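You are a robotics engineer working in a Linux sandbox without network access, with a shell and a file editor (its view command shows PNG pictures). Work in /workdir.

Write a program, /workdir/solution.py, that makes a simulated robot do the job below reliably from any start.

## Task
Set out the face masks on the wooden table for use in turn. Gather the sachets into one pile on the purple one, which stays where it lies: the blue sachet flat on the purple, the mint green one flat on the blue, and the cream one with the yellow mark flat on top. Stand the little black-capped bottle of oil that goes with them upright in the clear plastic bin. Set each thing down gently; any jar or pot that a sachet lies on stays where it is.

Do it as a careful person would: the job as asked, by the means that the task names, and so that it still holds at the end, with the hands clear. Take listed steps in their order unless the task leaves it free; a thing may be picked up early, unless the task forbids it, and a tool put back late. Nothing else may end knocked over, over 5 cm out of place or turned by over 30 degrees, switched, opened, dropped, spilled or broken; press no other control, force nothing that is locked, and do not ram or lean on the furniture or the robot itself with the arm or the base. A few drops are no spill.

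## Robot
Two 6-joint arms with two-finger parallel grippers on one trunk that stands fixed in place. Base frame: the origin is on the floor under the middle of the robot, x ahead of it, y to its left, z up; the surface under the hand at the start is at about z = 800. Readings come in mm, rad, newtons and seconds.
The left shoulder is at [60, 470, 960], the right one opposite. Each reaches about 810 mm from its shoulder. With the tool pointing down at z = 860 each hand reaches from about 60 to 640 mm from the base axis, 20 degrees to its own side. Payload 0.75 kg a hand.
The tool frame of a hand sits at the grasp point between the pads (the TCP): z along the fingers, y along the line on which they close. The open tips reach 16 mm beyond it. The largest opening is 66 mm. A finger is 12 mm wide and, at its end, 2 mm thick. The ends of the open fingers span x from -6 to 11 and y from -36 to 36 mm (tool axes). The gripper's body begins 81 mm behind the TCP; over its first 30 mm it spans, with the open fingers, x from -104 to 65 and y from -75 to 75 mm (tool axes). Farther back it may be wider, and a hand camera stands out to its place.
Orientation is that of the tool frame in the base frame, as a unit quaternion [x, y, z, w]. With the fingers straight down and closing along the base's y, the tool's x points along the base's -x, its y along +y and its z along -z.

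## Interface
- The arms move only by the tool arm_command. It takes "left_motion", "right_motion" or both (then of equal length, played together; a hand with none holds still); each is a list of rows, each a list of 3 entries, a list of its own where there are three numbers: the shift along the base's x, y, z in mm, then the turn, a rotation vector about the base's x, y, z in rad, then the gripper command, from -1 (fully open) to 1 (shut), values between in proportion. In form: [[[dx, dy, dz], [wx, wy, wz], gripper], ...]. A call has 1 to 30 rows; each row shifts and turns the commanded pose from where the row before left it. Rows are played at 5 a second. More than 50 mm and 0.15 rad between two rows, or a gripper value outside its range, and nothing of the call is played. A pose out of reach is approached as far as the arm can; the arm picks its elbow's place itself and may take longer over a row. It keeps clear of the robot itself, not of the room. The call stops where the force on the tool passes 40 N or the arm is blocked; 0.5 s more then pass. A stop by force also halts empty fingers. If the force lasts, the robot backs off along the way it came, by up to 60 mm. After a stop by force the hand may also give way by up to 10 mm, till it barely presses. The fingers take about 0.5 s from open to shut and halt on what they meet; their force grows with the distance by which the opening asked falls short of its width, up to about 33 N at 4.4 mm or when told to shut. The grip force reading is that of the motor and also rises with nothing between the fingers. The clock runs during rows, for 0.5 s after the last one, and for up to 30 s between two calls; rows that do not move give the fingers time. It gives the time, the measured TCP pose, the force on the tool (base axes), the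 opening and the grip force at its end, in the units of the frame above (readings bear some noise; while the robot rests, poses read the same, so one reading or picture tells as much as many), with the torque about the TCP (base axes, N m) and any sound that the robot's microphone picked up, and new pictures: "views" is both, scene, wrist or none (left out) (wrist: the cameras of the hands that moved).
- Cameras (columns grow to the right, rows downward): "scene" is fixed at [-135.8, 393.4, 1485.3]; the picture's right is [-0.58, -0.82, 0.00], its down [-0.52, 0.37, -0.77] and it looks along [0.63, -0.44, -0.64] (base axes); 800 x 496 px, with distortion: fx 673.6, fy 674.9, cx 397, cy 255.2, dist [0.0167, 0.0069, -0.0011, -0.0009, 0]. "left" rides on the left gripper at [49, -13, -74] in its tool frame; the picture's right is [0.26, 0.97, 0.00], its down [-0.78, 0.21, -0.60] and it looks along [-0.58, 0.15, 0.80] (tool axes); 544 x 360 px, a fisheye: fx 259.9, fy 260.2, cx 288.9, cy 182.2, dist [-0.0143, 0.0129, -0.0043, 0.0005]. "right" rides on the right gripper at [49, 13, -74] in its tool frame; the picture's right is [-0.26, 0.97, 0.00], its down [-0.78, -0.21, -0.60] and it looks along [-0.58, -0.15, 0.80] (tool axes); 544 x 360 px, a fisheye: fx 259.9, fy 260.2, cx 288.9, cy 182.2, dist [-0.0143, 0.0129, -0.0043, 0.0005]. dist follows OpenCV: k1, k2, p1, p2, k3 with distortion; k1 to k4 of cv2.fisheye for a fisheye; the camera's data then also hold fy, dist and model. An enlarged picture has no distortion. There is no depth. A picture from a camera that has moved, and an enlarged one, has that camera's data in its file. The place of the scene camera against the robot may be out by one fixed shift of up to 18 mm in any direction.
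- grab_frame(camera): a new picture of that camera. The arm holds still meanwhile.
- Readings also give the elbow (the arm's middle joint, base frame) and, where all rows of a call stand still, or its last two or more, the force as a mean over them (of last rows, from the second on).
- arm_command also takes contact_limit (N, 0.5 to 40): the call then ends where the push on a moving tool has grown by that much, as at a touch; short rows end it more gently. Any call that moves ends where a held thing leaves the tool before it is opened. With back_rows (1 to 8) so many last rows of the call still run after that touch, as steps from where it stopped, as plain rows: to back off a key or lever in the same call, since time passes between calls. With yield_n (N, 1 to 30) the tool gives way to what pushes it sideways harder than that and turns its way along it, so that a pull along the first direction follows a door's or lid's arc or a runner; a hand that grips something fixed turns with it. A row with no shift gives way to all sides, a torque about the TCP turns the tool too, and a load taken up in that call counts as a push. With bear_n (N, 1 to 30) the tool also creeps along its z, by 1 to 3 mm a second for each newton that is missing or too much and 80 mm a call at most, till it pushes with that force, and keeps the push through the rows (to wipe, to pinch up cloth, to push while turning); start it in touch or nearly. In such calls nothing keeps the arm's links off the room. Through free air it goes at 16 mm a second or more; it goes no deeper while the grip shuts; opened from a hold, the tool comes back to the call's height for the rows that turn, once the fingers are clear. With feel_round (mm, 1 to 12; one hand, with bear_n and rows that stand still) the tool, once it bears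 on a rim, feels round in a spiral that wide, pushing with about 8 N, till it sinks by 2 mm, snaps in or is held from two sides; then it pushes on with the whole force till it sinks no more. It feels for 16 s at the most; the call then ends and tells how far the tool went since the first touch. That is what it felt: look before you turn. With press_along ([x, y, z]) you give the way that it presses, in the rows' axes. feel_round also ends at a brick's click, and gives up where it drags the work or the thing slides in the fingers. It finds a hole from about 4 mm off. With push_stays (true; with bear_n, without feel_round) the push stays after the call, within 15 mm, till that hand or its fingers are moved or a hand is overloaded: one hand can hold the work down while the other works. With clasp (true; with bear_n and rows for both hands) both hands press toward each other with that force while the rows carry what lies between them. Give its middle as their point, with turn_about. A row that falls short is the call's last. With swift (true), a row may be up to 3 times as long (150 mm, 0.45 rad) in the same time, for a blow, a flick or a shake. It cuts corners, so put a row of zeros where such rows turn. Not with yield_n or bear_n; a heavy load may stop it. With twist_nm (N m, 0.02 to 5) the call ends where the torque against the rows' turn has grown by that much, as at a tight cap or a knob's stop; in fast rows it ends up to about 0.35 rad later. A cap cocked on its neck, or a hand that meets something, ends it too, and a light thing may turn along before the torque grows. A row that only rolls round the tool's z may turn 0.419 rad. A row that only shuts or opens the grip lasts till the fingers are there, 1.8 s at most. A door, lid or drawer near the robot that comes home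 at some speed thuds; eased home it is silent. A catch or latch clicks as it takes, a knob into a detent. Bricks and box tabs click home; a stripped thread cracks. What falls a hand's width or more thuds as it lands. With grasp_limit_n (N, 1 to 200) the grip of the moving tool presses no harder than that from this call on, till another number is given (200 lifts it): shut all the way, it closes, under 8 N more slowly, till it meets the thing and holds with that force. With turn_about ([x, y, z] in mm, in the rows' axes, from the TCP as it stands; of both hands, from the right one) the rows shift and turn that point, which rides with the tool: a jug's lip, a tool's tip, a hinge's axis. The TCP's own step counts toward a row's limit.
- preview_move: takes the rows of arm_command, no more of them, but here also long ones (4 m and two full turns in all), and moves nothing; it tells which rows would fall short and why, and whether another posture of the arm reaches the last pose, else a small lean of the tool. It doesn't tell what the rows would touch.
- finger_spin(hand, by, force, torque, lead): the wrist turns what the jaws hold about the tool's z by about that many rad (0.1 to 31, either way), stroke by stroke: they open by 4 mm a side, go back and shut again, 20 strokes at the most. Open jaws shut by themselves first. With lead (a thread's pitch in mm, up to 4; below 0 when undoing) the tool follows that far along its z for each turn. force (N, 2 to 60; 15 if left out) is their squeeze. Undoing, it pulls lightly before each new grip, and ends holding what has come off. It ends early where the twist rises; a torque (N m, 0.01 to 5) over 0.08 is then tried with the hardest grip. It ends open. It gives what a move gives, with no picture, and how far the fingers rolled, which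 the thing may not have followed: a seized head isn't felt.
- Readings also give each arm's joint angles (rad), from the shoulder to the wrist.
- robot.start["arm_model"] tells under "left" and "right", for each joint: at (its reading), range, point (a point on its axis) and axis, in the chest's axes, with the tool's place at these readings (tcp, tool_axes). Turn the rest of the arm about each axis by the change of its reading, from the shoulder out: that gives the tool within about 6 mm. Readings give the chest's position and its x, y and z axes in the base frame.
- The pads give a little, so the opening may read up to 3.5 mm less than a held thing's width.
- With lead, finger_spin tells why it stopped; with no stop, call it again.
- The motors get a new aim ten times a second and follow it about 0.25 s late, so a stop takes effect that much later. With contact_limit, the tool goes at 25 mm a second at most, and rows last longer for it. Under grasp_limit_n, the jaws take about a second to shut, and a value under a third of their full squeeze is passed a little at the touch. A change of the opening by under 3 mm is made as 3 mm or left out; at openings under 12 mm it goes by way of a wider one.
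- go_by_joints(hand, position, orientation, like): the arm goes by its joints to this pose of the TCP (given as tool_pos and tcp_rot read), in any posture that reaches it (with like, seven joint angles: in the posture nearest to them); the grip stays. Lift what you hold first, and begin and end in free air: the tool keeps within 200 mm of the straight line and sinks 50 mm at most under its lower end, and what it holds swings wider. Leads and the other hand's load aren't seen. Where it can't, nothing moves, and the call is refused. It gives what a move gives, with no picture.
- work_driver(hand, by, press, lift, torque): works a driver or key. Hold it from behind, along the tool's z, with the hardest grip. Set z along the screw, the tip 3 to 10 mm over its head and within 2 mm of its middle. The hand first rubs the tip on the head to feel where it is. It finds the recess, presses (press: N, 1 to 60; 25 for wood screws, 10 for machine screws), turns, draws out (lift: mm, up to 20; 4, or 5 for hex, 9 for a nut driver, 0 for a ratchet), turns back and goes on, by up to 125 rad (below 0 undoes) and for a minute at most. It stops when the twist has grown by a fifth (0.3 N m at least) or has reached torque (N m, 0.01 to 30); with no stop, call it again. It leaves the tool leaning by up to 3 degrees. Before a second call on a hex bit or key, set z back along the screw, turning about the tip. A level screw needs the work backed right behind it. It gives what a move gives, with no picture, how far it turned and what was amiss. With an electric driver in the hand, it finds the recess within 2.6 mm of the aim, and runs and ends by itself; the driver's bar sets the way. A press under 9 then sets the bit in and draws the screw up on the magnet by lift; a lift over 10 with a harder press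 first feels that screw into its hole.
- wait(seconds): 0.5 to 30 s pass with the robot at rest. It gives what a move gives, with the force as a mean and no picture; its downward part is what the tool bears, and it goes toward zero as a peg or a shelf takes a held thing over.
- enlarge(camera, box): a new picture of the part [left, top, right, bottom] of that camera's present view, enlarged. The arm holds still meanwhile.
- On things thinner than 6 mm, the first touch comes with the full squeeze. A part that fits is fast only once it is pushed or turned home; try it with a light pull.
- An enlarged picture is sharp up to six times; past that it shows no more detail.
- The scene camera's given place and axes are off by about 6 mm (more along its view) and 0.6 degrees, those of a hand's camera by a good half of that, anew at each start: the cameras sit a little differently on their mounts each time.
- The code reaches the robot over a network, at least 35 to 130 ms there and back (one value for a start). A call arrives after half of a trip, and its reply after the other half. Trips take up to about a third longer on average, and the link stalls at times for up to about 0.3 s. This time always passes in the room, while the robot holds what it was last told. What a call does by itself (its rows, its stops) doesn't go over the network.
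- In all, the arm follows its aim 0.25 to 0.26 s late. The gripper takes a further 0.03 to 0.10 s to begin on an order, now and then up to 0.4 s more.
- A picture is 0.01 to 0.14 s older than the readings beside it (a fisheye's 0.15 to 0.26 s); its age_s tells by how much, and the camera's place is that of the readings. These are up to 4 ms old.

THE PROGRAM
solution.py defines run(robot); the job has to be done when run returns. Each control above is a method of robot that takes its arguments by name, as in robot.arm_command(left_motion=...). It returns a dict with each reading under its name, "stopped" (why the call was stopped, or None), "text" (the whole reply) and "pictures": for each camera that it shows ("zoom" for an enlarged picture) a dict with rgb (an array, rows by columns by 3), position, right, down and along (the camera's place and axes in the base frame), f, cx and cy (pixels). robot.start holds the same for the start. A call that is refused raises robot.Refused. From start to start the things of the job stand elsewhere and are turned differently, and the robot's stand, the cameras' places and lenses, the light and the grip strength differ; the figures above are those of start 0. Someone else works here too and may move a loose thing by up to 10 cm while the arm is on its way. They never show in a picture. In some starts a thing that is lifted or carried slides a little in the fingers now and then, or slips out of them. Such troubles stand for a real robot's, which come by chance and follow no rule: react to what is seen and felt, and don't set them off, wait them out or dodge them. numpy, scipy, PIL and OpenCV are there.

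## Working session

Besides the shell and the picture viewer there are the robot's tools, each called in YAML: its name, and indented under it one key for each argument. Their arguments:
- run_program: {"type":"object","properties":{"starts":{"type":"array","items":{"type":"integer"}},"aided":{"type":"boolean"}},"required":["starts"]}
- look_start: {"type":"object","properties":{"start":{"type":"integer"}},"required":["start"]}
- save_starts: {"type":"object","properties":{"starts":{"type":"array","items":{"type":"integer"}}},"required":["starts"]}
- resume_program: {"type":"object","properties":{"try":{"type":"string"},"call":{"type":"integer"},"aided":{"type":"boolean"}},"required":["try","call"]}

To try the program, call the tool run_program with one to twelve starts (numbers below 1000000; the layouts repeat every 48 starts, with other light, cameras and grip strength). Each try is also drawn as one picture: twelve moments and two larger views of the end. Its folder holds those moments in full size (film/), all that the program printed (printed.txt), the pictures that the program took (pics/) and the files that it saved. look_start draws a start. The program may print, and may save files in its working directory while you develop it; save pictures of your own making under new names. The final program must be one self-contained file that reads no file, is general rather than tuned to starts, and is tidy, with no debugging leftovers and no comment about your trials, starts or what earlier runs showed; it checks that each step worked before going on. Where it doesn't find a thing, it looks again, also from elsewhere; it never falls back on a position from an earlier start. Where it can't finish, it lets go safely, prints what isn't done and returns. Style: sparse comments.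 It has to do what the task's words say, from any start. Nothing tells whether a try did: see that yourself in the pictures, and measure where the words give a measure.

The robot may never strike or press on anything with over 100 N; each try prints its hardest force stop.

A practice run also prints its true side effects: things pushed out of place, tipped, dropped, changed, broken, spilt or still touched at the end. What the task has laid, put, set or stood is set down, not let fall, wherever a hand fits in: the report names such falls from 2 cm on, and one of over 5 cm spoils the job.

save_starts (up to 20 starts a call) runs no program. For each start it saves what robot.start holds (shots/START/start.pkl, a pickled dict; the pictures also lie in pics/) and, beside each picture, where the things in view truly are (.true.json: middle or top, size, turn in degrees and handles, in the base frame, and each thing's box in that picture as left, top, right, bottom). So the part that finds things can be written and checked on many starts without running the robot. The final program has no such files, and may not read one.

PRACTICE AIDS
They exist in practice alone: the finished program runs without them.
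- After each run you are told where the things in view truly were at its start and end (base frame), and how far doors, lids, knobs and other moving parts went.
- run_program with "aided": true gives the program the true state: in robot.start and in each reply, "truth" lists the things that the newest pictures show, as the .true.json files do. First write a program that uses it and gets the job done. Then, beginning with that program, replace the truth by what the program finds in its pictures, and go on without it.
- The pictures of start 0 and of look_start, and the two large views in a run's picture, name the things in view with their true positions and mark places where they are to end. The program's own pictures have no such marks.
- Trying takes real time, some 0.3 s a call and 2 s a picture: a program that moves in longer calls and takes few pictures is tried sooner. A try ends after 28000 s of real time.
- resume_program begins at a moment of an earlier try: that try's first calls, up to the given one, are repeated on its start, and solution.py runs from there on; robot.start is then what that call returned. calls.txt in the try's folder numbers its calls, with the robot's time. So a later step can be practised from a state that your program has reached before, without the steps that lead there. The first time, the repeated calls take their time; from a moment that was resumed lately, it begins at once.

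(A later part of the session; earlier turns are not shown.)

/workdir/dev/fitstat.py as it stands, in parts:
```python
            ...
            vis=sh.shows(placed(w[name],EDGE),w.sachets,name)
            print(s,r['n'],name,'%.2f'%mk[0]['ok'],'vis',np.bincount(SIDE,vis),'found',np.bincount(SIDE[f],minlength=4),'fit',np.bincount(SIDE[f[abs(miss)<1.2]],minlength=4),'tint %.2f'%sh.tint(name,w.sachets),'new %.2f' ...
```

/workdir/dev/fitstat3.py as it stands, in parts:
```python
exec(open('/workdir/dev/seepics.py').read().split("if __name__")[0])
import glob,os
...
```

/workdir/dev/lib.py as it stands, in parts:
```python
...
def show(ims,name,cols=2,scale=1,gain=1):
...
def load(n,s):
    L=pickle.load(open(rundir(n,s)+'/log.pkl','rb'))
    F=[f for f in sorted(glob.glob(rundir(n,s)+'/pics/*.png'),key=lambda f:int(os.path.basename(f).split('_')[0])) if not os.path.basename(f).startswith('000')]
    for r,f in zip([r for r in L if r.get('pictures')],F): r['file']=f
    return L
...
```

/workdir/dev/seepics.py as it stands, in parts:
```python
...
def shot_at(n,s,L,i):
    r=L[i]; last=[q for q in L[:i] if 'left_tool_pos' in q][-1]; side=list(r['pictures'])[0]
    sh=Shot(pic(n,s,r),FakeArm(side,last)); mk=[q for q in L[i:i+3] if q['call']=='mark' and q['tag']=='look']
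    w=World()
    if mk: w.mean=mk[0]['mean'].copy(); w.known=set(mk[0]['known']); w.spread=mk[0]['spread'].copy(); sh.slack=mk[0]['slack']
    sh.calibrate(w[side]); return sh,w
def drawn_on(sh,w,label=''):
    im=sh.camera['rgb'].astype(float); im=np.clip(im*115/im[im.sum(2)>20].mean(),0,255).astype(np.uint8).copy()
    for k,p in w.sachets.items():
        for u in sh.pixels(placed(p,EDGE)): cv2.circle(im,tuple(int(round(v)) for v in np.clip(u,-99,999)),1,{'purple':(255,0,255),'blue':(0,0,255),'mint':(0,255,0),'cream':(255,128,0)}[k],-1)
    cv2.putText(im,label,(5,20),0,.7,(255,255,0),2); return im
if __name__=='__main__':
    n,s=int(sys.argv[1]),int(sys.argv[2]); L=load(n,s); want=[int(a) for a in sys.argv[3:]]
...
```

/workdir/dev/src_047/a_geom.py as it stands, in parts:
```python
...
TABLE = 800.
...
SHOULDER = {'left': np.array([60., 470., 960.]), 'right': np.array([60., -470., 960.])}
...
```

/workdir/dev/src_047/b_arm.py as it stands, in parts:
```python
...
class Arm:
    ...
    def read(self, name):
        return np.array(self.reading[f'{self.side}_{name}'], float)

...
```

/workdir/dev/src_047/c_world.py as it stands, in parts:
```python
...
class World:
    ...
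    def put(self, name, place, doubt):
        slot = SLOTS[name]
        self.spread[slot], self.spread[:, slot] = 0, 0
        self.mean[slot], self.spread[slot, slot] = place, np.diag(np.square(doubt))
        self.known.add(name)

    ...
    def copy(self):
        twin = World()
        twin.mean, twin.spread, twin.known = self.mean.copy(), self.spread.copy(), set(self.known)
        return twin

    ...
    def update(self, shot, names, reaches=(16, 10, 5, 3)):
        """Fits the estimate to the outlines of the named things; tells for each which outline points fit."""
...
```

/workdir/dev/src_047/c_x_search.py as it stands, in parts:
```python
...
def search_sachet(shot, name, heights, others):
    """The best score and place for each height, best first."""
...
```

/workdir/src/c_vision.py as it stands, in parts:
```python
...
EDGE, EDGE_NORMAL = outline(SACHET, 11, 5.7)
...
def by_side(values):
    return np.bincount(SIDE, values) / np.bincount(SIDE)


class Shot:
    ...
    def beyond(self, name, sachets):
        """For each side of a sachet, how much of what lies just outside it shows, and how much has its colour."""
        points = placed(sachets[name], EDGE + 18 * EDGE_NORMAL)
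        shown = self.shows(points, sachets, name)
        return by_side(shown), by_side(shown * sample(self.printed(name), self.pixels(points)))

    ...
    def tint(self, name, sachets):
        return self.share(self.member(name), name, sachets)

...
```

run_program:
  starts: [23,25,41,42,45,0]
  aided: true

```text
start 23: the program ran to its end; ended at 380 s after 228 calls; force stops 0; side effects: none; picture: runs/048_start23/film.png
truly, at the start (base frame, mm): oil dropper bottle middle [348.0, -10.0, 840.0], turned -90.0 degrees; clear organiser bin top [519.0, -202.0, 803.0], turned 160.0 degrees; face mask sachet middle [318.0, -150.0, 897.0], turned -90.0 degrees; face mask sachet middle [577.0, 31.0, 802.0], turned -48.0 degrees; face mask sachet middle [528.0, 200.0, 855.0], turned -90.0 degrees; face mask sachet middle [328.0, 130.0, 855.0], turned -90.0 degrees; lid middle [348.0, -10.0, 874.0], turned -90.0 degrees; cotton bud pot middle [318.0, -150.0, 847.0], turned -90.0 degrees; clay mask jar middle [328.0, 130.0, 825.0], turned -90.0 degrees; clear organiser bin middle [519.0, -202.0, 837.0], turned 160.0 degrees; face cream jar middle [528.0, 200.0, 825.0], turned -90.0 degrees
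truly, at the end (base frame, mm): oil dropper bottle middle [519.0, -201.0, 843.0], turned -156.0 degrees; clear organiser bin top [519.0, -202.0, 803.0], turned 160.0 degrees; face mask sachet middle [575.0, 21.0, 807.0]; face mask sachet middle [577.0, 31.0, 802.0], turned -48.0 degrees; face mask sachet middle [583.0, 30.0, 811.0]; face mask sachet middle [583.0, 7.0, 814.0]
truly, parts that move: dial turns from 0 (shut) to 355 (open) degrees: 0 at the start, 0 to 0 on the way, 0 at the end
views 6
bl rd f0 p20 w2.3/0 {pur 43 -28} >-4 p38/39 s0 Setback: the pile is not where it was
@46 >+24 p38/39 s0 (-6 -8 t-7) 
mi lu f90 p20 w2.1/8 w2.1/0 >-50 p47/48 s0 (1 7 t-4) {cre 42 25} 
cr lu f90 p20 <cr0.47 w0.18?102>w2.1/0 w1.5/0 >-20 p47/48 s0 (11 -20 t17) {bot 72 0} 
bottle r p85 Setback: the bottle is not where it was
@147 
bottle r p72 w31.1 {bin 64 3} w30.7 dz1 Done: the sachets are piled and the bottle stands in the bin.
M248

start 25: the program ran to its end; ended at 419 s after 250 calls; force stops 0; side effects: none; picture: runs/048_start25/film.png
truly, at the start (base frame, mm): oil dropper bottle middle [400.0, 31.0, 840.0], turned -90.0 degrees; clear organiser bin top [521.0, -185.0, 803.0], turned 5.0 degrees; face mask sachet middle [370.0, -109.0, 897.0], turned -90.0 degrees; face mask sachet middle [576.0, 20.0, 802.0], turned 179.0 degrees; face mask sachet middle [580.0, 241.0, 855.0], turned -90.0 degrees; face mask sachet middle [380.0, 171.0, 855.0], turned -90.0 degrees; cotton bud pot middle [370.0, -109.0, 847.0], turned -90.0 degrees; lid middle [400.0, 31.0, 874.0], turned -90.0 degrees; clay mask jar middle [380.0, 171.0, 825.0], turned -90.0 degrees; clear organiser bin middle [521.0, -185.0, 837.0], turned 5.0 degrees; face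 cream jar middle [580.0, 241.0, 825.0], turned -90.0 degrees
truly, at the end (base frame, mm): oil dropper bottle middle [528.0, -183.0, 843.0], turned -132.0 degrees; clear organiser bin top [521.0, -185.0, 803.0], turned 5.0 degrees; face mask sachet middle [558.0, 18.0, 807.0]; face mask sachet middle [576.0, 20.0, 802.0], turned 179.0 degrees; face mask sachet middle [568.0, 23.0, 811.0]; face mask sachet middle [566.0, 18.0, 815.0]
views 5
bl ru f90 p20 w0.8/0 w1.8/1 {pur 83 24} >+37 p47/48 s20 <pu0.24 w0.41?43>Setback: the pile is not where it was
@43 >+13 p47/48 s20 (-18 4 t8) 
mi lu f90 p20 w1.6/0 w1.0/1 >-72 p38/39 s0 (-3 1 t4) {cre 61 0} 
cr lu f90 p20 <cr0.28 w0.26?105>Setback: the cream sachet is not where it was
@105 
cr lu f78 p20 w2.0/0 w1.2/0 >-22 p47/48 s0 (-6 -4 t-9) {bot 87 0} 
bottle r p72 Setback: the bottle is not where it was
@164 
bottle r p72 w30.4 {bin 43 -14} w30.0 dz2 Done: the sachets are piled and the bottle stands in the bin.
M249

start 41: the program ran to its end; ended at 723 s after 410 calls; force stops 0; side effects: none; picture: runs/048_start41/film.png
truly, at the start (base frame, mm): oil dropper bottle middle [383.0, -60.0, 840.0], turned -90.0 degrees; clear organiser bin top [526.0, -259.0, 803.0], turned -158.0 degrees; face mask sachet middle [353.0, -200.0, 897.0], turned -90.0 degrees; face mask sachet middle [586.0, -9.0, 802.0], turned -142.0 degrees; face mask sachet middle [563.0, 150.0, 855.0], turned -90.0 degrees; face mask sachet middle [363.0, 80.0, 855.0], turned -90.0 degrees; clay mask jar middle [363.0, 80.0, 825.0], turned -90.0 degrees; lid middle [383.0, -60.0, 874.0], turned -90.0 degrees; cotton bud pot middle [353.0, -200.0, 847.0], turned -90.0 degrees; face cream jar middle [563.0, 150.0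, 825.0], turned -90.0 degrees; clear organiser bin middle [526.0, -259.0, 837.0], turned -158.0 degrees
truly, at the end (base frame, mm): oil dropper bottle middle [526.0, -258.0, 843.0], turned -117.0 degrees; clear organiser bin top [526.0, -259.0, 803.0], turned -158.0 degrees; face mask sachet middle [599.0, -27.0, 807.0]; face mask sachet middle [586.0, -9.0, 802.0], turned -142.0 degrees; face mask sachet middle [588.0, -15.0, 811.0]; face mask sachet middle [594.0, -8.0, 814.0]; lid middle [526.0, -258.0, 877.0], turned -117.0 degrees; cotton bud pot middle [353.0, -199.0, 847.0], turned -90.0 degrees; dial middle [0.0, -770.0, 868.0], turned to 0.0 degrees (shut 0.0, open 355.0)
truly, parts that move: dial turns from 0 (shut) to 355 (open) degrees: 0 at the start, 0 to 0 on the way, 0 at the end
views 6
bl ru f90 p20 w2.2/1 w2.2/1 {pur 85 5} >+36 p47/48 s0 <pu0.00 w0.68?47>Setback: the pile is not where it was
@47 >+31 p47/48 s0 (-2 -8 t-7) 
mi lu f90 p20 w1.4/1 w1.4/25 >-52 p47/48 s20 (-5 -1 t-2) {cre 92 -5} 
cr lu f90 p20 <cr0.02 w0.54?107>Setback: the cream sachet is not where it was
@107 Setback: the cream sachet is not to be seen
@166 Setback: the cream sachet is not to be seen
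@224 
cr lu f102 p20 w1.8/2 w2.2/2 T0.24 >-32 p47/48 s20 (2 8 t12) {bot 67 0} 
bottle r p85 Setback: the bottle is not where it was
@329 
bottle r p72 w30.6 {bin 72 -25} w30.6 dz1 Done: the sachets are piled and the bottle stands in the bin.
M254

start 42: the program ran to its end; ended at 467 s after 277 calls; force stops 0; side effects: none; picture: runs/048_start42/film.png
truly, at the start (base frame, mm): oil dropper bottle middle [400.0, 155.0, 840.0], turned -90.0 degrees; clear organiser bin top [517.0, -124.0, 803.0], turned 86.0 degrees; face mask sachet middle [370.0, 15.0, 897.0], turned -90.0 degrees; face mask sachet middle [618.0, 98.0, 802.0], turned -87.0 degrees; face mask sachet middle [580.0, 365.0, 855.0], turned -90.0 degrees; face mask sachet middle [380.0, 295.0, 855.0], turned -90.0 degrees; cotton bud pot middle [370.0, 15.0, 847.0], turned -90.0 degrees; lid middle [400.0, 155.0, 874.0], turned -90.0 degrees; clay mask jar middle [380.0, 295.0, 825.0], turned -90.0 degrees; clear organiser bin middle [517.0, -124.0, 837.0], turned 86.0 degrees
truly, at the end (base frame, mm): oil dropper bottle middle [521.0, -123.0, 843.0], turned -70.0 degrees; clear organiser bin top [520.0, -125.0, 803.0], turned 86.0 degrees; face mask sachet middle [620.0, 102.0, 807.0]; face mask sachet middle [618.0, 98.0, 802.0], turned -87.0 degrees; face mask sachet middle [619.0, 105.0, 811.0]; face mask sachet middle [617.0, 109.0, 815.0]; lid middle [380.0, 295.0, 848.0], turned -90.0 degrees; clay mask jar middle [380.0, 295.0, 825.0], turned -90.0 degrees; lid middle [580.0, 365.0, 848.0], turned -90.0 degrees; face cream jar middle [580.0, 365.0, 825.0], turned -90.0 degrees; dial middle [-50.0, -720.0, 868.0], turned to 0.0 degrees (shut 0.0, open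 355.0)
truly, parts that move: dial turns from 0 (shut) to 355 (open) degrees: 0 at the start, 0 to 0 on the way, 0 at the end
views 6
bl lu f102 p20 w1.3/2 w1.7/1 {pur 37 18} >-46 p38/39 s0 Setback: the pile is not where it was
@49 >-65 p38/39 s0 (-3 3 t16) 
mi lu f90 p20 w2.0/1 w1.3/0 >-74 p38/39 s0 (-4 2 t3) {cre 68 19} 
cr lu f90 p20 <cr0.00 w0.57?101>Setback: the cream sachet is not where it was
@101 
cr lu f102 p20 w1.3/2 w2.0/0 >-74 p38/39 s0 (-9 0 t8) {bot 57 0} 
bottle l p85 Setback: the bottle is not where it was
@158 
bottle l p60 w30.0 w30.0 dz-2 
bottle r p85 w30.0 {bin 72 21} w30.0 dz-3 Done: the sachets are piled and the bottle stands in the bin.
M251

start 45: the program ran to its end; ended at 404 s after 233 calls; force stops 0; side effects: none; picture: runs/048_start45/film.png
truly, at the start (base frame, mm): oil dropper bottle middle [350.0, 25.0, 840.0], turned -90.0 degrees; clear organiser bin top [480.0, -165.0, 803.0], turned 0.0 degrees; face mask sachet middle [320.0, -115.0, 897.0], turned -90.0 degrees; face mask sachet middle [585.0, 68.0, 802.0], turned -155.0 degrees; face mask sachet middle [530.0, 235.0, 855.0], turned -90.0 degrees; face mask sachet middle [330.0, 165.0, 855.0], turned -90.0 degrees; clay mask jar middle [330.0, 165.0, 825.0], turned -90.0 degrees; cotton bud pot middle [320.0, -115.0, 847.0], turned -90.0 degrees; lid middle [350.0, 25.0, 874.0], turned -90.0 degrees; face cream jar middle [530.0, 235.0, 825.0], turned -90.0 degrees; clear organiser bin middle [480.0, -165.0, 837.0], turned 0.0 degrees
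truly, at the end (base frame, mm): oil dropper bottle middle [479.0, -163.0, 843.0], turned -143.0 degrees; clear organiser bin top [480.0, -165.0, 803.0], turned 0.0 degrees; face mask sachet middle [582.0, 69.0, 807.0]; face mask sachet middle [585.0, 68.0, 802.0], turned -155.0 degrees; face mask sachet middle [586.0, 68.0, 811.0]; face mask sachet middle [578.0, 71.0, 815.0]
views 5
bl ru f90 p20 w2.0/0 w1.8/0 {pur 78 24} >+51 p38/39 s20 <pu0.21 w0.34?44>Setback: the pile is not where it was
@44 >+26 p38/39 s20 (-3 0 t3) 
mi lu f90 p20 w1.9/0 w2.0/1 >-37 p57/58 s0 (1 2 t-4) {cre 30 -17} 
cr lu f90 p20 w2.2/0 w1.9/0 >-17 p47/48 s0 (-9 1 t-5) {bot 49 0} 
bottle r p85 Setback: the bottle is not where it was
@150 
bottle r p72 w30.9 {bin 45 20} w30.9 dz-2 Done: the sachets are piled and the bottle stands in the bin.
M245

start 0: the program ran to its end; ended at 285 s after 175 calls; force stops 0; side effects: cream jar/cap on the floor; cream jar/cap was pushed out of place; cream jar/cap was pushed out of place; cream jar/cap came off; picture: runs/048_start0/film.png
truly, at the start (base frame, mm): oil dropper bottle middle [400.0, 64.0, 840.0], turned -90.0 degrees; face mask sachet middle [370.0, -76.0, 897.0], turned -90.0 degrees; face mask sachet middle [520.0, 162.0, 802.0], turned 96.0 degrees; face mask sachet middle [580.0, 274.0, 855.0], turned -90.0 degrees; face mask sachet middle [380.0, 204.0, 855.0], turned -90.0 degrees; cotton bud pot middle [370.0, -76.0, 847.0], turned -90.0 degrees; lid middle [400.0, 64.0, 874.0], turned -90.0 degrees; clear organiser bin middle [521.0, -115.0, 837.0], turned -176.0 degrees; clay mask jar middle [380.0, 204.0, 825.0], turned -90.0 degrees
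truly, at the end (base frame, mm): oil dropper bottle middle [524.0, -114.0, 843.0], turned -129.0 degrees; clear organiser bin top [521.0, -115.0, 803.0], turned -176.0 degrees; face mask sachet middle [667.0, -154.0, 7.0]; face mask sachet middle [511.0, 170.0, 802.0], turned 122.0 degrees; face mask sachet middle [732.0, -184.0, 9.0]; face mask sachet middle [683.0, -221.0, 7.0]; clay mask jar middle [292.0, 242.0, 825.0], turned -106.0 degrees
views 5
bl ld f0 p20 w1.4/2 Tnan {pur 41 22} >+69 p67/68 s45 o20 Setback: the pile is not where it was
@40 Setback: there is no way to lay the sachet on the pile
@40 Setback: there is no way to lay the sachet on the pile
@40 Setback: there is no way to lay the sachet on the pile
@40 ~50 w2.2 dz30 {bot 39 0} 
bottle r p72 Setback: the bottle is not where it was
@92 
bottle r p72 w30.8 {bin 91 -8} w30.1 dz3 Not done: the blue sachet is not on the pile; the mint sachet is not on the pile; the cream sachet is not on the pile
M239
```

View /workdir/runs/048_start0/film.png

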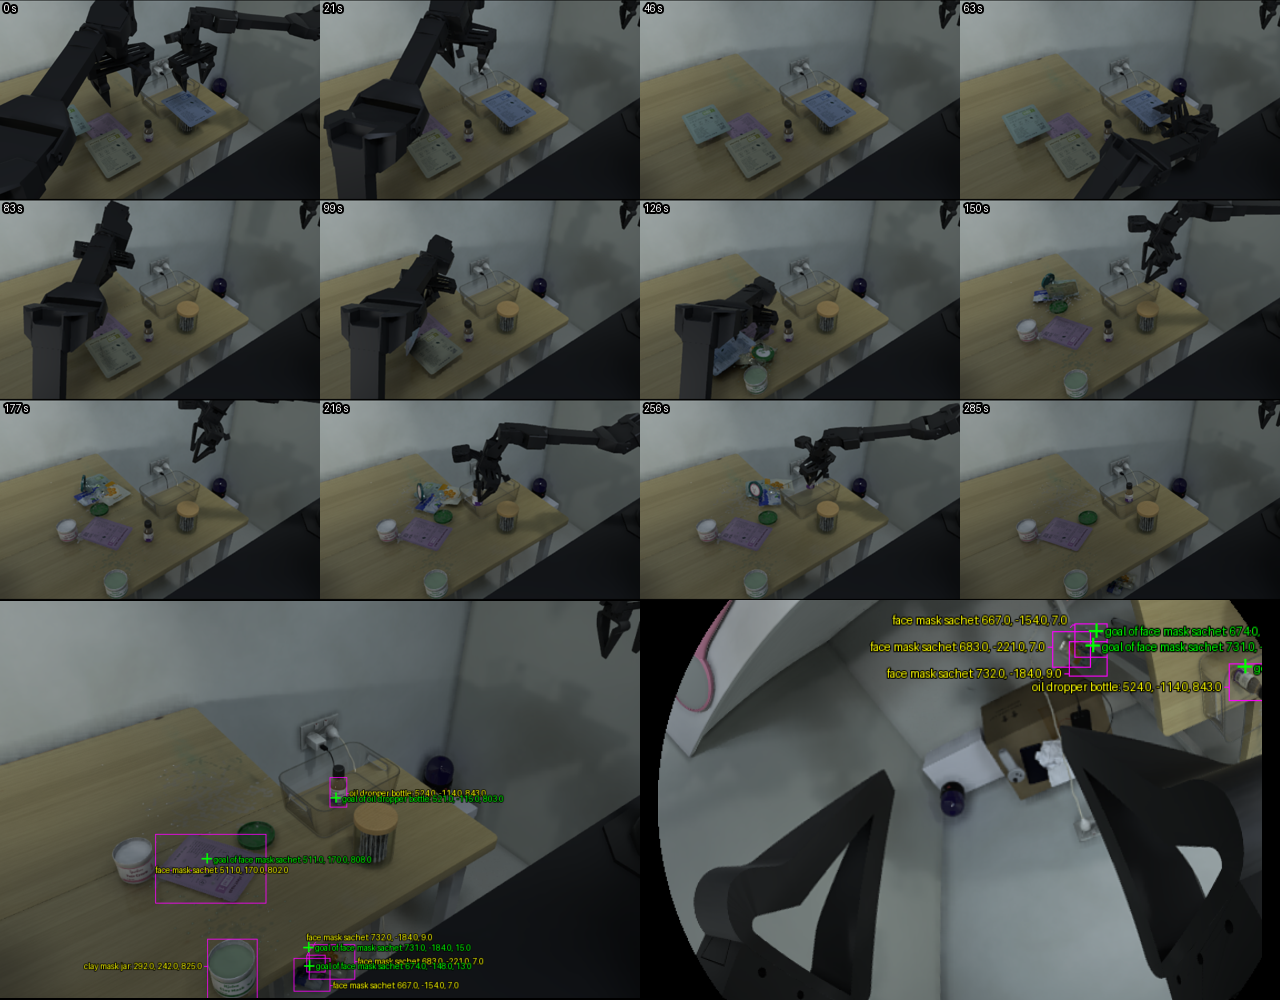

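```bash
cd /workdir; export OMP_NUM_THREADS=1 OPENBLAS_NUM_THREADS=1; cat dev/calls.py; python dev/calls.py 48 0 28 70 left; for d in runs/*_start{0,48,96,144,192,240,288}; do echo $d; cut -c1-200 $d/printed.txt; echo; done | tail -80
```

```text
exec(open('/workdir/dev/lib.py').read())
n,s,a,b=map(int,sys.argv[1:5]); sd=sys.argv[5]
for r in load(n,s):
    if a<=r['n']<=b and sd+'_tool_pos' in r:
        M=r['kw'].get(sd+'_motion',[]); R=Rotation.from_quat(r[sd+'_tcp_rot']).as_matrix()
        print(r['n'],r['call'][:4],len(M),'t%.1f'%r['time'],np.round(r[sd+'_tool_pos']),'p%d'%np.degrees(np.arcsin(-R[2,2])),'F',np.round(r[sd+'_ft_force']),'w',r[sd+'_width'],r[sd+'_finger_force'],np.round(np.sum([x[0] for x in M],0)) if M else '',(r['stopped'] or '')[:70],*[l[:90] for l in r['text'].split('\n') if 'sound' in l or 'hear' in l])
28 arm_ 1 t60.0 [271. -71. 898.] p22 F [-2. 22.  3.] w 47.0 0.0 [ 1. -4.  5.] 
29 wait 0 t61.2 [272. -72. 898.] p22 F [-2. 20.  3.] w 47.0 0.0  
31 arm_ 6 t63.4 [317. -70. 898.] p22 F [-4. 21.  4.] w 47.0 0.0 [46.  0.  0.] 
32 arm_ 7 t65.4 [312. -71. 918.] p22 F [ 1. -6. -8.] w 14.4 0.0 [-7. -0. 45.] 
33 arm_ 1 t66.5 [312. -71. 921.] p22 F [  2. -14.  -7.] w 1.4 1.6 [0. 0. 0.] 
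34 wait 0 t67.7 [312. -71. 921.] p22 F [  2. -10.  -6.] w 1.4 2.0  
35 arm_ 18 t71.9 [ 301.   10. 1072.] p71 F [ 0. -2. -7.] w 1.4 2.3 [-11.  89. 147.] 
36 wait 0 t73.1 [ 301.   10. 1073.] p71 F [ 1. -3. -7.] w 1.4 2.4  
38 arm_ 16 t77.2 [ 444.  192. 1061.] p70 F [-18.  16. -11.] w 1.3 1.7 [144. 177. -32.] 
39 wait 0 t78.3 [ 444.  192. 1061.] p70 F [-17.  17. -10.] w 1.3 1.1  
41 arm_ 3 t83.2 [ 445.  193. 1056.] p70 F [ 18. -20.   9.] w 1.3 1.6 [-2.  4.  8.] 
42 arm_ 3 t84.5 [ 445.  193. 1048.] p70 F [ 20. -18.   8.] w 1.3 2.6 [-0. -1. -7.] 
43 arm_ 3 t85.7 [ 444.  192. 1041.] p70 F [ 19. -18.   7.] w 1.4 2.1 [-0. -1. -7.] 
44 arm_ 3 t87.0 [ 444.  192. 1035.] p70 F [ 19. -17.   7.] w 1.4 2.4 [-0. -0. -7.] 
45 arm_ 3 t88.3 [ 443.  192. 1027.] p70 F [ 18. -19.   6.] w 1.6 3.0 [ 1.  1. -7.] 
46 arm_ 3 t89.6 [ 444.  193. 1020.] p70 F [ 6. -7.  6.] w 1.7 2.3 [  2.  -1. -20.] 
47 arm_ 3 t90.9 [ 444.  193. 1015.] p70 F [ 5. -3.  6.] w 1.7 3.7 [-0. -1. -9.] 
48 arm_ 3 t92.1 [ 444.  193. 1004.] p69 F [ 4. -5.  7.] w 1.8 3.3 [-0. -0. -9.] 
49 arm_ 3 t93.4 [444. 193. 997.] p69 F [ 2. -2.  5.] w 1.8 2.9 [-0. -0. -8.] 
50 arm_ 3 t94.6 [444. 194. 996.] p69 F [-1.  2. -1.] w 1.7 2.8 [-0. -0. -7.] stopped in row 2 (left hand): the held thing left the tool; the comman
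51 arm_ 1 t95.4 [445. 192. 993.] p70 F [ 9. -8.  5.] w 1.6 2.9 [ 1. -1. -4.] 
52 arm_ 3 t96.7 [446. 192. 987.] p70 F [ 8. -8.  5.] w 1.4 2.4 [-0. -0. -7.] 
53 arm_ 3 t97.9 [445. 192. 980.] p70 F [ 4. -6.  4.] w 1.4 1.9 [-0. -0. -7.] 
54 arm_ 3 t99.2 [445. 192. 975.] p70 F [-4.  6. -1.] w 1.3 1.4 [-0. -0. -7.] 
55 arm_ 3 t100.5 [445. 192. 972.] p70 F [ 3. -2.  6.] w 1.2 1.3 [-0. -0. -7.] 
56 arm_ 3 t101.7 [445. 192. 966.] p70 F [ 2. -2.  6.] w 1.2 1.8 [ 1.  1. -7.] 
57 arm_ 3 t103.0 [445. 192. 959.] p70 F [ 0. -2.  6.] w 1.3 2.1 [ 1.  1. -7.] 
58 arm_ 3 t104.2 [445. 193. 952.] p70 F [ 1. -2.  6.] w 1.4 1.5 [ 0.  1. -7.] 
59 arm_ 3 t105.4 [445. 193. 945.] p70 F [ 2. -3.  5.] w 1.3 2.1 [-1. -1. -7.] 
60 arm_ 3 t106.7 [445. 192. 938.] p70 F [ 3. -2.  6.] w 1.2 2.2 [-1. -1. -7.] 
61 arm_ 3 t108.0 [444. 192. 932.] p70 F [ 2. -2.  5.] w 1.2 1.6 [-0. -1. -7.] 
62 arm_ 3 t109.3 [444. 191. 924.] p70 F [ 3. -3.  6.] w 1.2 0.8 [ 1.  1. -7.] 
63 arm_ 3 t110.5 [444. 192. 918.] p70 F [ 2. -3.  5.] w 1.2 0.9 [ 1.  1. -7.] 
64 arm_ 3 t111.8 [445. 192. 911.] p70 F [ 2. -2.  6.] w 1.2 1.8 [-0. -0. -7.] 
65 arm_ 3 t113.0 [444. 192. 903.] p70 F [ 2. -4.  5.] w 1.2 1.7 [ 0. -0. -7.] 
66 arm_ 3 t114.3 [444. 192. 897.] p70 F [ 3. -3.  5.] w 1.2 1.2 [-0. -0. -7.] 
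67 arm_ 3 t115.5 [444. 192. 890.] p70 F [ 3. -4.  5.] w 1.2 1.7 [ 0. -0. -7.] 
68 arm_ 3 t116.8 [444. 192. 882.] p70 F [ 1. -2.  5.] w 1.3 1.5 [-0. -0. -7.] 
69 arm_ 3 t118.0 [444. 193. 875.] p70 F [ 2. -3.  6.] w 1.2 1.8 [-0. -0. -7.] 
70 arm_ 3 t119.3 [444. 192. 868.] p70 F [ 2. -2.  5.] w 1.3 1.6 [-1. -1. -7.] 
bottle r p72 w31.0 w30.7 dz-0 Done: the sachets are piled and the bottle stands in the bin.

runs/036_start192
views 6
bl lu f102 p20 w1.3/2 w2.1/0 >+6 p67/68 s0 o32 (5 -2 t10) 
mi lu f114 p20 w1.7/0 w1.7/2 >-75 p47/48 s0 o12 (1 -2 t3) 
cr lu f102 p20 w2.1/1 w1.1/2 >-74 p38/68 s0 (-1 5 t16) 
bottle r p72 w31.0 w31.0 dz0 Done: the sachets are piled and the bottle stands in the bin.
M244

runs/045_start192
views 5
bl ld f0 p20 w1.7/1 Tnan >+46 p67/68 s45 o20 (6 -1 t2)  = Job(robot).do()
  File "solution.py", line 1618, in <lambda>
    Job.do=lambda self: [self.attempt(self.survey),self.attempt(self.stack,'blue')][:0]
                                                   ~~~~~~~~~~~~^^^^^^^^^^^^^^^^^^^
  File "solution.py", line 1535, in attempt
    step(*arguments)
    ~~~~^^^^^^^^^^^^
  File "solution.py", line 1428, in stack
    self.centre(name)
    ~~~~~~~~~~~^^^^^^
  File "solution.py", line 1609, in _centre
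    print('\nbefore',(self.world[name]-self.world['purple'])[:2].round(),tr(),'#%d'%TAP.n,end=' ')
                                                                         ~~^^
  File "solution.py", line 1608, in tr
    T=sorted({tuple(t['centre'])+(t['yaw'],) for t in TAP.truth or [] if t['name']=='face mask sachet' and 'centre' in t and t['centre'][2]<830},key=lambda c:c[2]); return T
                                  ~^^^^^^^
KeyError: 'yaw'

M223

runs/046_start192
views 5
bl ld f0 p20 w1.7/1 Tnan >+46 p67/68 s45 o20 (8 1 t3) 
before [23. -1.] [(520, 162, 802), (543, 161, 807)] #51 N ('l', -13, 80, 0) (-6 17 t5) 
after [2. 0.] [(498, 162, 803), (522, 162, 806)] #60 Done: the sachets are piled and the bottle stands in the bin.
M234

runs/036_start240
views 5
bl ld f0 p20 w2.1/3 Tnan >+46 p67/68 s45 o20 (4 -5 t0) 
mi lu f114 p20 w1.4/1 w1.8/1 >-64 p47/48 s0 o20 (-4 -1 t8) 
cr lu f102 p20 w1.0/29 w0.7/0 >-73 p38/68 s0 o12 <cr0.00?122>Setback: the cream sachet is not to be seen
@184 Setback: the cream sachet is not to be seen
@250 Setback: the cream sachet is not to be seen
@313 Setback: the cream sachet is not to be seen
@374 Setback: the bottle is not to be seen standing
@423 Setback: the bottle is not to be seen standing
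@472 Setback: the bottle is not to be seen standing
@521 Setback: the bottle is not to be seen standing
@570 Not done: the cream sachet is not on the pile; the bottle does not stand in the bin
M253

runs/038_start240
[('oil dropper bottle', [400.0, 64.0, 840.0]), ('lid', [380.0, 204.0, 848.0]), ('lid', [400.0, 64.0, 874.0]), ('lid', [580.0, 273.0, 848.0])]

runs/039_start240
[[381.0, 203.0, 857.0]]
(1.6,) w1.0/29 t198.6 w0.7/28 [[372.0, 201.0, 861.0]]
(14,) w13.6/0 t201.2 (1.6,) w1.8/1 t206.8 w1.8/0 [[374.0, 197.0, 859.0]]
(14,) w14.0/0 t209.5 (1.6,) w1.8/2 t211.2 w1.8/2 [[375.0, 197.0, 859.0]]
(14,) w13.6/0 t213.6 (8, 5, 1.6) w1.8/2 t215.2 w1.8/1 [[375.0, 197.0, 859.0]]
(14,) w14.0/0 t217.8 (8, 5, 1.6) w1.8/1 t220.3 w1.8/2 [[376.0, 197.0, 859.0]]
(14,) w14.0/0 t223.2 (5, 1.6) w2.1/1 t229.0 w2.1/0 [[377.0, 196.0, 859.0]]
(14,) w14.0/0 t231.7 (5, 1.6) w2.1/1 t233.3 w2.1/1 [[378.0, 196.0, 859.0]]
(14,) w14.0/0 t236.2 (2.2,) w2.1/0 t237.2 w2.1/0 [[379.0, 194.0, 858.0]]
(14,) w14.0/0 t239.7 (2.2,) w2.4/0 t240.7 w2.4/0 [[380.0, 187.0, 856.0]]
(14,) w14.3/0 t243.5 (1.2,) w0.0/21 t244.5 w0.0/21 [[379.0, 187.0, 852.0]]
(14,) w14.0/0 t247.0 (1.2,) w0.0/22 t248.0 w0.0/22 [[379.0, 187.0, 852.0]]
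(14,) w14.0/0 t250.7 

runs/036_start288
views 5
bl ld f0 p20 w1.8/1 Tnan >+47 p67/68 s45 o20 (-6 -2 t2) 
mi lu f114 p20 w1.2/0 w1.6/0 >-64 p38/39 s0 o20 (1 -2 t4) 
cr lu f102 p20 w1.8/1 w2.5/0 >-73 p38/68 s0 (-5 1 t9) 
bottle r p72 w30.8 w30.8 dz-1 Done: the sachets are piled and the bottle stands in the bin.
M244
cut: 'runs/*_start48/printed.txt': No such file or directory
```

```bash
cd /workdir; export OMP_NUM_THREADS=1 OPENBLAS_NUM_THREADS=1; cat dev/lib.py | head -60; cat > dev/whyseek.py <<'E'
exec(open('/workdir/dev/seepics.py').read().split("if __name__")[0])
n,s,a,b=map(int,sys.argv[1:5]); name=sys.argv[5]; L=load(n,s); ims=[]
for i,r in enumerate(L):
    if a<=r['n']<=b and r.get('file') and list(r['pictures'])[0] in SHOULDER:
        sh,w=shot_at(n,s,L,i); w.known.discard(name)
        res=search_sachet(sh,name,TABLE+2.5+np.array([0,53,95.]),w.sachets); sc,pl=res[0]
        t=w.copy(); t.put(name,pl,[30,30,20,.4]); f=t.update(sh,list(t.sachets))[name]
        shown,spill=sh.beyond(name,t.sachets)
        print(r['n'],sh.side,[round(float(x[0]),2) for x in res],pl.round(1),t[name].round(1),len(f),by_side(np.isin(np.arange(len(EDGE)),f)).round(2),shown.round(1),spill.round(2),'tint %.2f'%sh.tint(name,t.sachets))
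        ims.append(drawn_on(sh,t,str(r['n'])))
show(ims[:9],'a',cols=3,scale=.85)
E
python dev/whyseek.py 48 41 108 166 cream
```

```text
import glob,json,pickle,time,os,sys
for f in sorted(glob.glob('/workdir/src/[a-y]_*.py')): exec(compile(open(f).read(),f,'exec'))
np.set_printoptions(suppress=True,precision=2,linewidth=170)
def name_truth(T):
    o={}; S=sorted({(tuple(t['centre']),t['yaw']) for t in T if t['name']=='face mask sachet' and 'centre' in t and 'yaw' in t})
    for c,y in S:
        n='blue' if c[2]>880 else 'purple' if c[2]<820 else 'mint' if 'cream' in o else 'cream'
        o[n]=np.array([c[0],c[1],c[2]+.5,np.radians(y+90)])
    for t in T:
        if 'centre' not in t: continue
        if t['name']=='oil dropper bottle': o['bottle']=np.array([*t['centre'],0.])
        if t['name']=='clear organiser bin': o['bin']=np.array([*t['centre'],np.radians(t['yaw']+90)])
    return o
def truth(s):
    T=[]
    for c in ['scene','left','right']: T+=[t for t in json.load(open(f'/workdir/shots/{s%48}/pics/000_{c}.true.json'))['things'] if 'centre' in t]
    return name_truth(T)
def start(s): return pickle.load(open(f'/workdir/shots/{s}/start.pkl','rb'))
def show(ims,name,cols=2,scale=1,gain=1):
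    ims=[np.clip(i.astype(float)*gain,0,255).astype(np.uint8) for i in ims]
    ims=[np.dstack([i]*3) if i.ndim==2 else i for i in ims]
    H=max(i.shape[0] for i in ims); W=max(i.shape[1] for i in ims)
    ims=[cv2.copyMakeBorder(i,0,H-i.shape[0],0,W-i.shape[1],cv2.BORDER_CONSTANT) for i in ims]
    while len(ims)%cols: ims.append(ims[0]*0)
    im=np.vstack([np.hstack(ims[i:i+cols]) for i in range(0,len(ims),cols)])
    if scale!=1: im=cv2.resize(im,None,fx=scale,fy=scale,interpolation=cv2.INTER_AREA)
    cv2.imwrite(f'/workdir/view/{name}.png',im[:,:,::-1])
def rundir(n,s): return f'/workdir/runs/{int(n):03d}_start{s}'
def load(n,s):
    L=pickle.load(open(rundir(n,s)+'/log.pkl','rb'))
    F=[f for f in sorted(glob.glob(rundir(n,s)+'/pics/*.png'),key=lambda f:int(os.path.basename(f).split('_')[0])) if not os.path.basename(f).startswith('000')]
    for r,f in zip([r for r in L if r.get('pictures')],F): r['file']=f
    return L
def pic(n,s,rec,key=None):
    key=key or list(rec['pictures'])[0]
    c=dict(rec['pictures'][key]); c['rgb']=cv2.imread(rec['file'])[:,:,::-1].copy(); return c
class FakeArm(Arm):
    def __init__(s,side,reading): s.side=side; s.reading=reading
def shots_of(n,s):
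    L=load(n,s); out=[]; last=None
    for i,r in enumerate(L):
        if 'left_tool_pos' in r: last=r
        if r['call'] in('grab_frame','enlarge'):
            nx=L[i+1] if i+1<len(L) and L[i+1]['call']=='mark' else {}
            out.append((r,last,nx))
    return out
def scatter(series,title='',W=520,H=340,xl=None,yl=None):
    im=np.full((H,W,3),255,np.uint8); A=np.concatenate([np.array(p,float).reshape(-1,2) for p,c in series])
    xl=xl or (A[:,0].min(),A[:,0].max()+1e-9); yl=yl or (A[:,1].min(),A[:,1].max()+1e-9)
    f=lambda x,y:(int(40+(x-xl[0])/(xl[1]-xl[0])*(W-50)),int(H-20-(y-yl[0])/(yl[1]-yl[0])*(H-40)))
    for t in np.linspace(0,1,6):
        x=xl[0]+t*(xl[1]-xl[0]); y=yl[0]+t*(yl[1]-yl[0])
        cv2.line(im,f(x,yl[0]),f(x,yl[1]),(225,)*3); cv2.line(im,f(xl[0],y),f(xl[1],y),(225,)*3)
        cv2.putText(im,'%.3g'%x,(f(x,0)[0]-14,H-5),0,.38,(0,0,0)); cv2.putText(im,'%.3g'%y,(1,f(0,y)[1]+4),0,.38,(0,0,0))
    for p,c in series:
        for x,y in np.array(p,float).reshape(-1,2): cv2.circle(im,f(x,y),2,c,-1)
    cv2.putText(im,title,(45,14),0,.5,(0,0,0)); return im
def why(hold,way,solids):
    way=refine(way,20,.15); j,span=inverse(hold.side,*poses(hold,way))
    elbow,wrist,axes=links(hold.side,j); tcp=wrist+HAND*axes[...,2]
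110 left [0.66, 0.56, 0.54] [362.5  87.5 855.5   0. ] [362.2  87.8 855.    0. ] 53 [0.   0.83 0.67 1.  ] [0.1 1.  0.6 1. ] [0.06 0.19 0.   0.  ] tint 0.94
113 left [0.72, 0.57, 0.56] [362.5  87.5 855.5   0. ] [363.1  87.1 853.8   0. ] 61 [0.   0.92 0.92 1.  ] [1. 1. 1. 1.] [0.78 0.09 0.04 0.  ] tint 0.97
116 left [0.68, 0.58, 0.55] [365.   90.  855.5   0. ] [365.3  86.2 853.6   0. ] 53 [0.   0.96 0.71 0.76] [1. 1. 1. 1.] [0.89 0.07 0.   0.  ] tint 0.97
119 left [0.5, 0.49, 0.42] [257.5 -57.5 855.5   1.5] [263.8 -98.4 856.1   1.6] 23 [0.   0.25 0.67 0.06] [0.5 0.1 1.  1. ] [0.46 0.   0.11 0.97] tint 0.96
123 right [0.69, 0.63, 0.58] [365.   85.  855.5   0. ] [363.6  83.3 857.2   0. ] 61 [0.   0.92 0.92 1.  ] [1. 1. 1. 1.] [0.92 0.07 0.06 0.  ] tint 0.98
126 right [0.67, 0.58, 0.57] [362.5  87.5 855.5   0. ] [363.3  87.1 855.7   0. ] 61 [0.   0.92 0.92 1.  ] [1. 1. 1. 1.] [0.86 0.08 0.08 0.  ] tint 0.97
130 left [0.68, 0.59, 0.58] [362.5  87.5 855.5   0. ] [364.2  86.7 855.3   0. ] 64 [0.   0.96 1.   1.  ] [1. 1. 1. 1.] [0.84 0.03 0.04 0.03] tint 0.97
133 left [0.32, 0.26, 0.21] [ 430.  -397.5  802.5    1.3] [ 439.8 -405.9  807.9    1.6] 20 [0.   0.   0.12 1.  ] [0.4 0.  0.  1. ] [0.06 0.   0.   0.  ] tint 0.97
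137 right [0.38, 0.3, 0.25] [400.  132.5 802.5   0.4] [383.3 135.5 801.4   0.4] 11 [0.   0.38 0.   0.12] [0.  1.  0.  0.8] [0. 0. 0. 0.] tint 0.82
141 left [0.73, 0.62, 0.59] [362.5  87.5 855.5   0. ] [363.4  86.  855.5   0. ] 49 [0.   0.58 0.75 1.  ] [1.  0.6 1.  1. ] [0.59 0.   0.01 0.  ] tint 0.93
144 left [0.66, 0.63, 0.57] [365.   87.5 855.5   0. ] [363.8  86.4 856.3   0. ] 58 [0.   0.88 0.83 1.  ] [1. 1. 1. 1.] [0.9  0.11 0.14 0.  ] tint 0.97
147 left [0.58, 0.54, 0.45] [407.5  77.5 802.5   1.5] [433.7  69.8 733.9   1.6] 53 [1.   1.   0.   0.71] [1.  1.  0.5 0.6] [0.   0.   0.49 0.  ] tint 0.92
150 left [0.7, 0.6, 0.57] [362.5  87.5 855.5   0. ] [364.3  86.2 854.8   0. ] 60 [0.   0.88 0.92 1.  ] [0.7 1.  0.9 1. ] [0.69 0.13 0.   0.  ] tint 0.96
153 left [0.68, 0.57, 0.55] [367.5  87.5 855.5   0. ] [367.1  84.7 853.3   0. ] 56 [0.   1.   0.75 0.82] [1. 1. 1. 1.] [0.89 0.06 0.   0.03] tint 0.97
156 left [0.75, 0.6, 0.58] [367.5  85.  855.5   0. ] [366.   85.4 854.8   0. ] 73 [0.47 1.   1.   1.  ] [1. 1. 1. 1.] [1. 0. 0. 0.] tint 0.98
160 right [0.34, 0.32, 0.29] [ 672.5 -365.   802.5    2.7] [ 629.1 -381.9  786.6    1.6] 4 [0.06 0.   0.04 0.12] [1.  1.  1.  0.9] [0.74 1.   0.   0.  ] tint 0.32
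163 right [0.36, 0.31, 0.2] [ 727.5 -172.5  802.5    0. ] [ 727.7 -173.   802.4    0. ] 38 [1.   0.   0.88 0.  ] [1.  0.9 0.9 0. ] [0.   0.87 0.   0.  ] tint 0.95
166 right [0.29, 0.27, 0.23] [ 675.  -392.5  802.5    2.9] [ 676.1 -403.6  794.     3.2] 16 [0.   0.5  0.   0.24] [1.  1.  1.  0.6] [0.91 0.34 0.49 0.  ] tint 0.80
```

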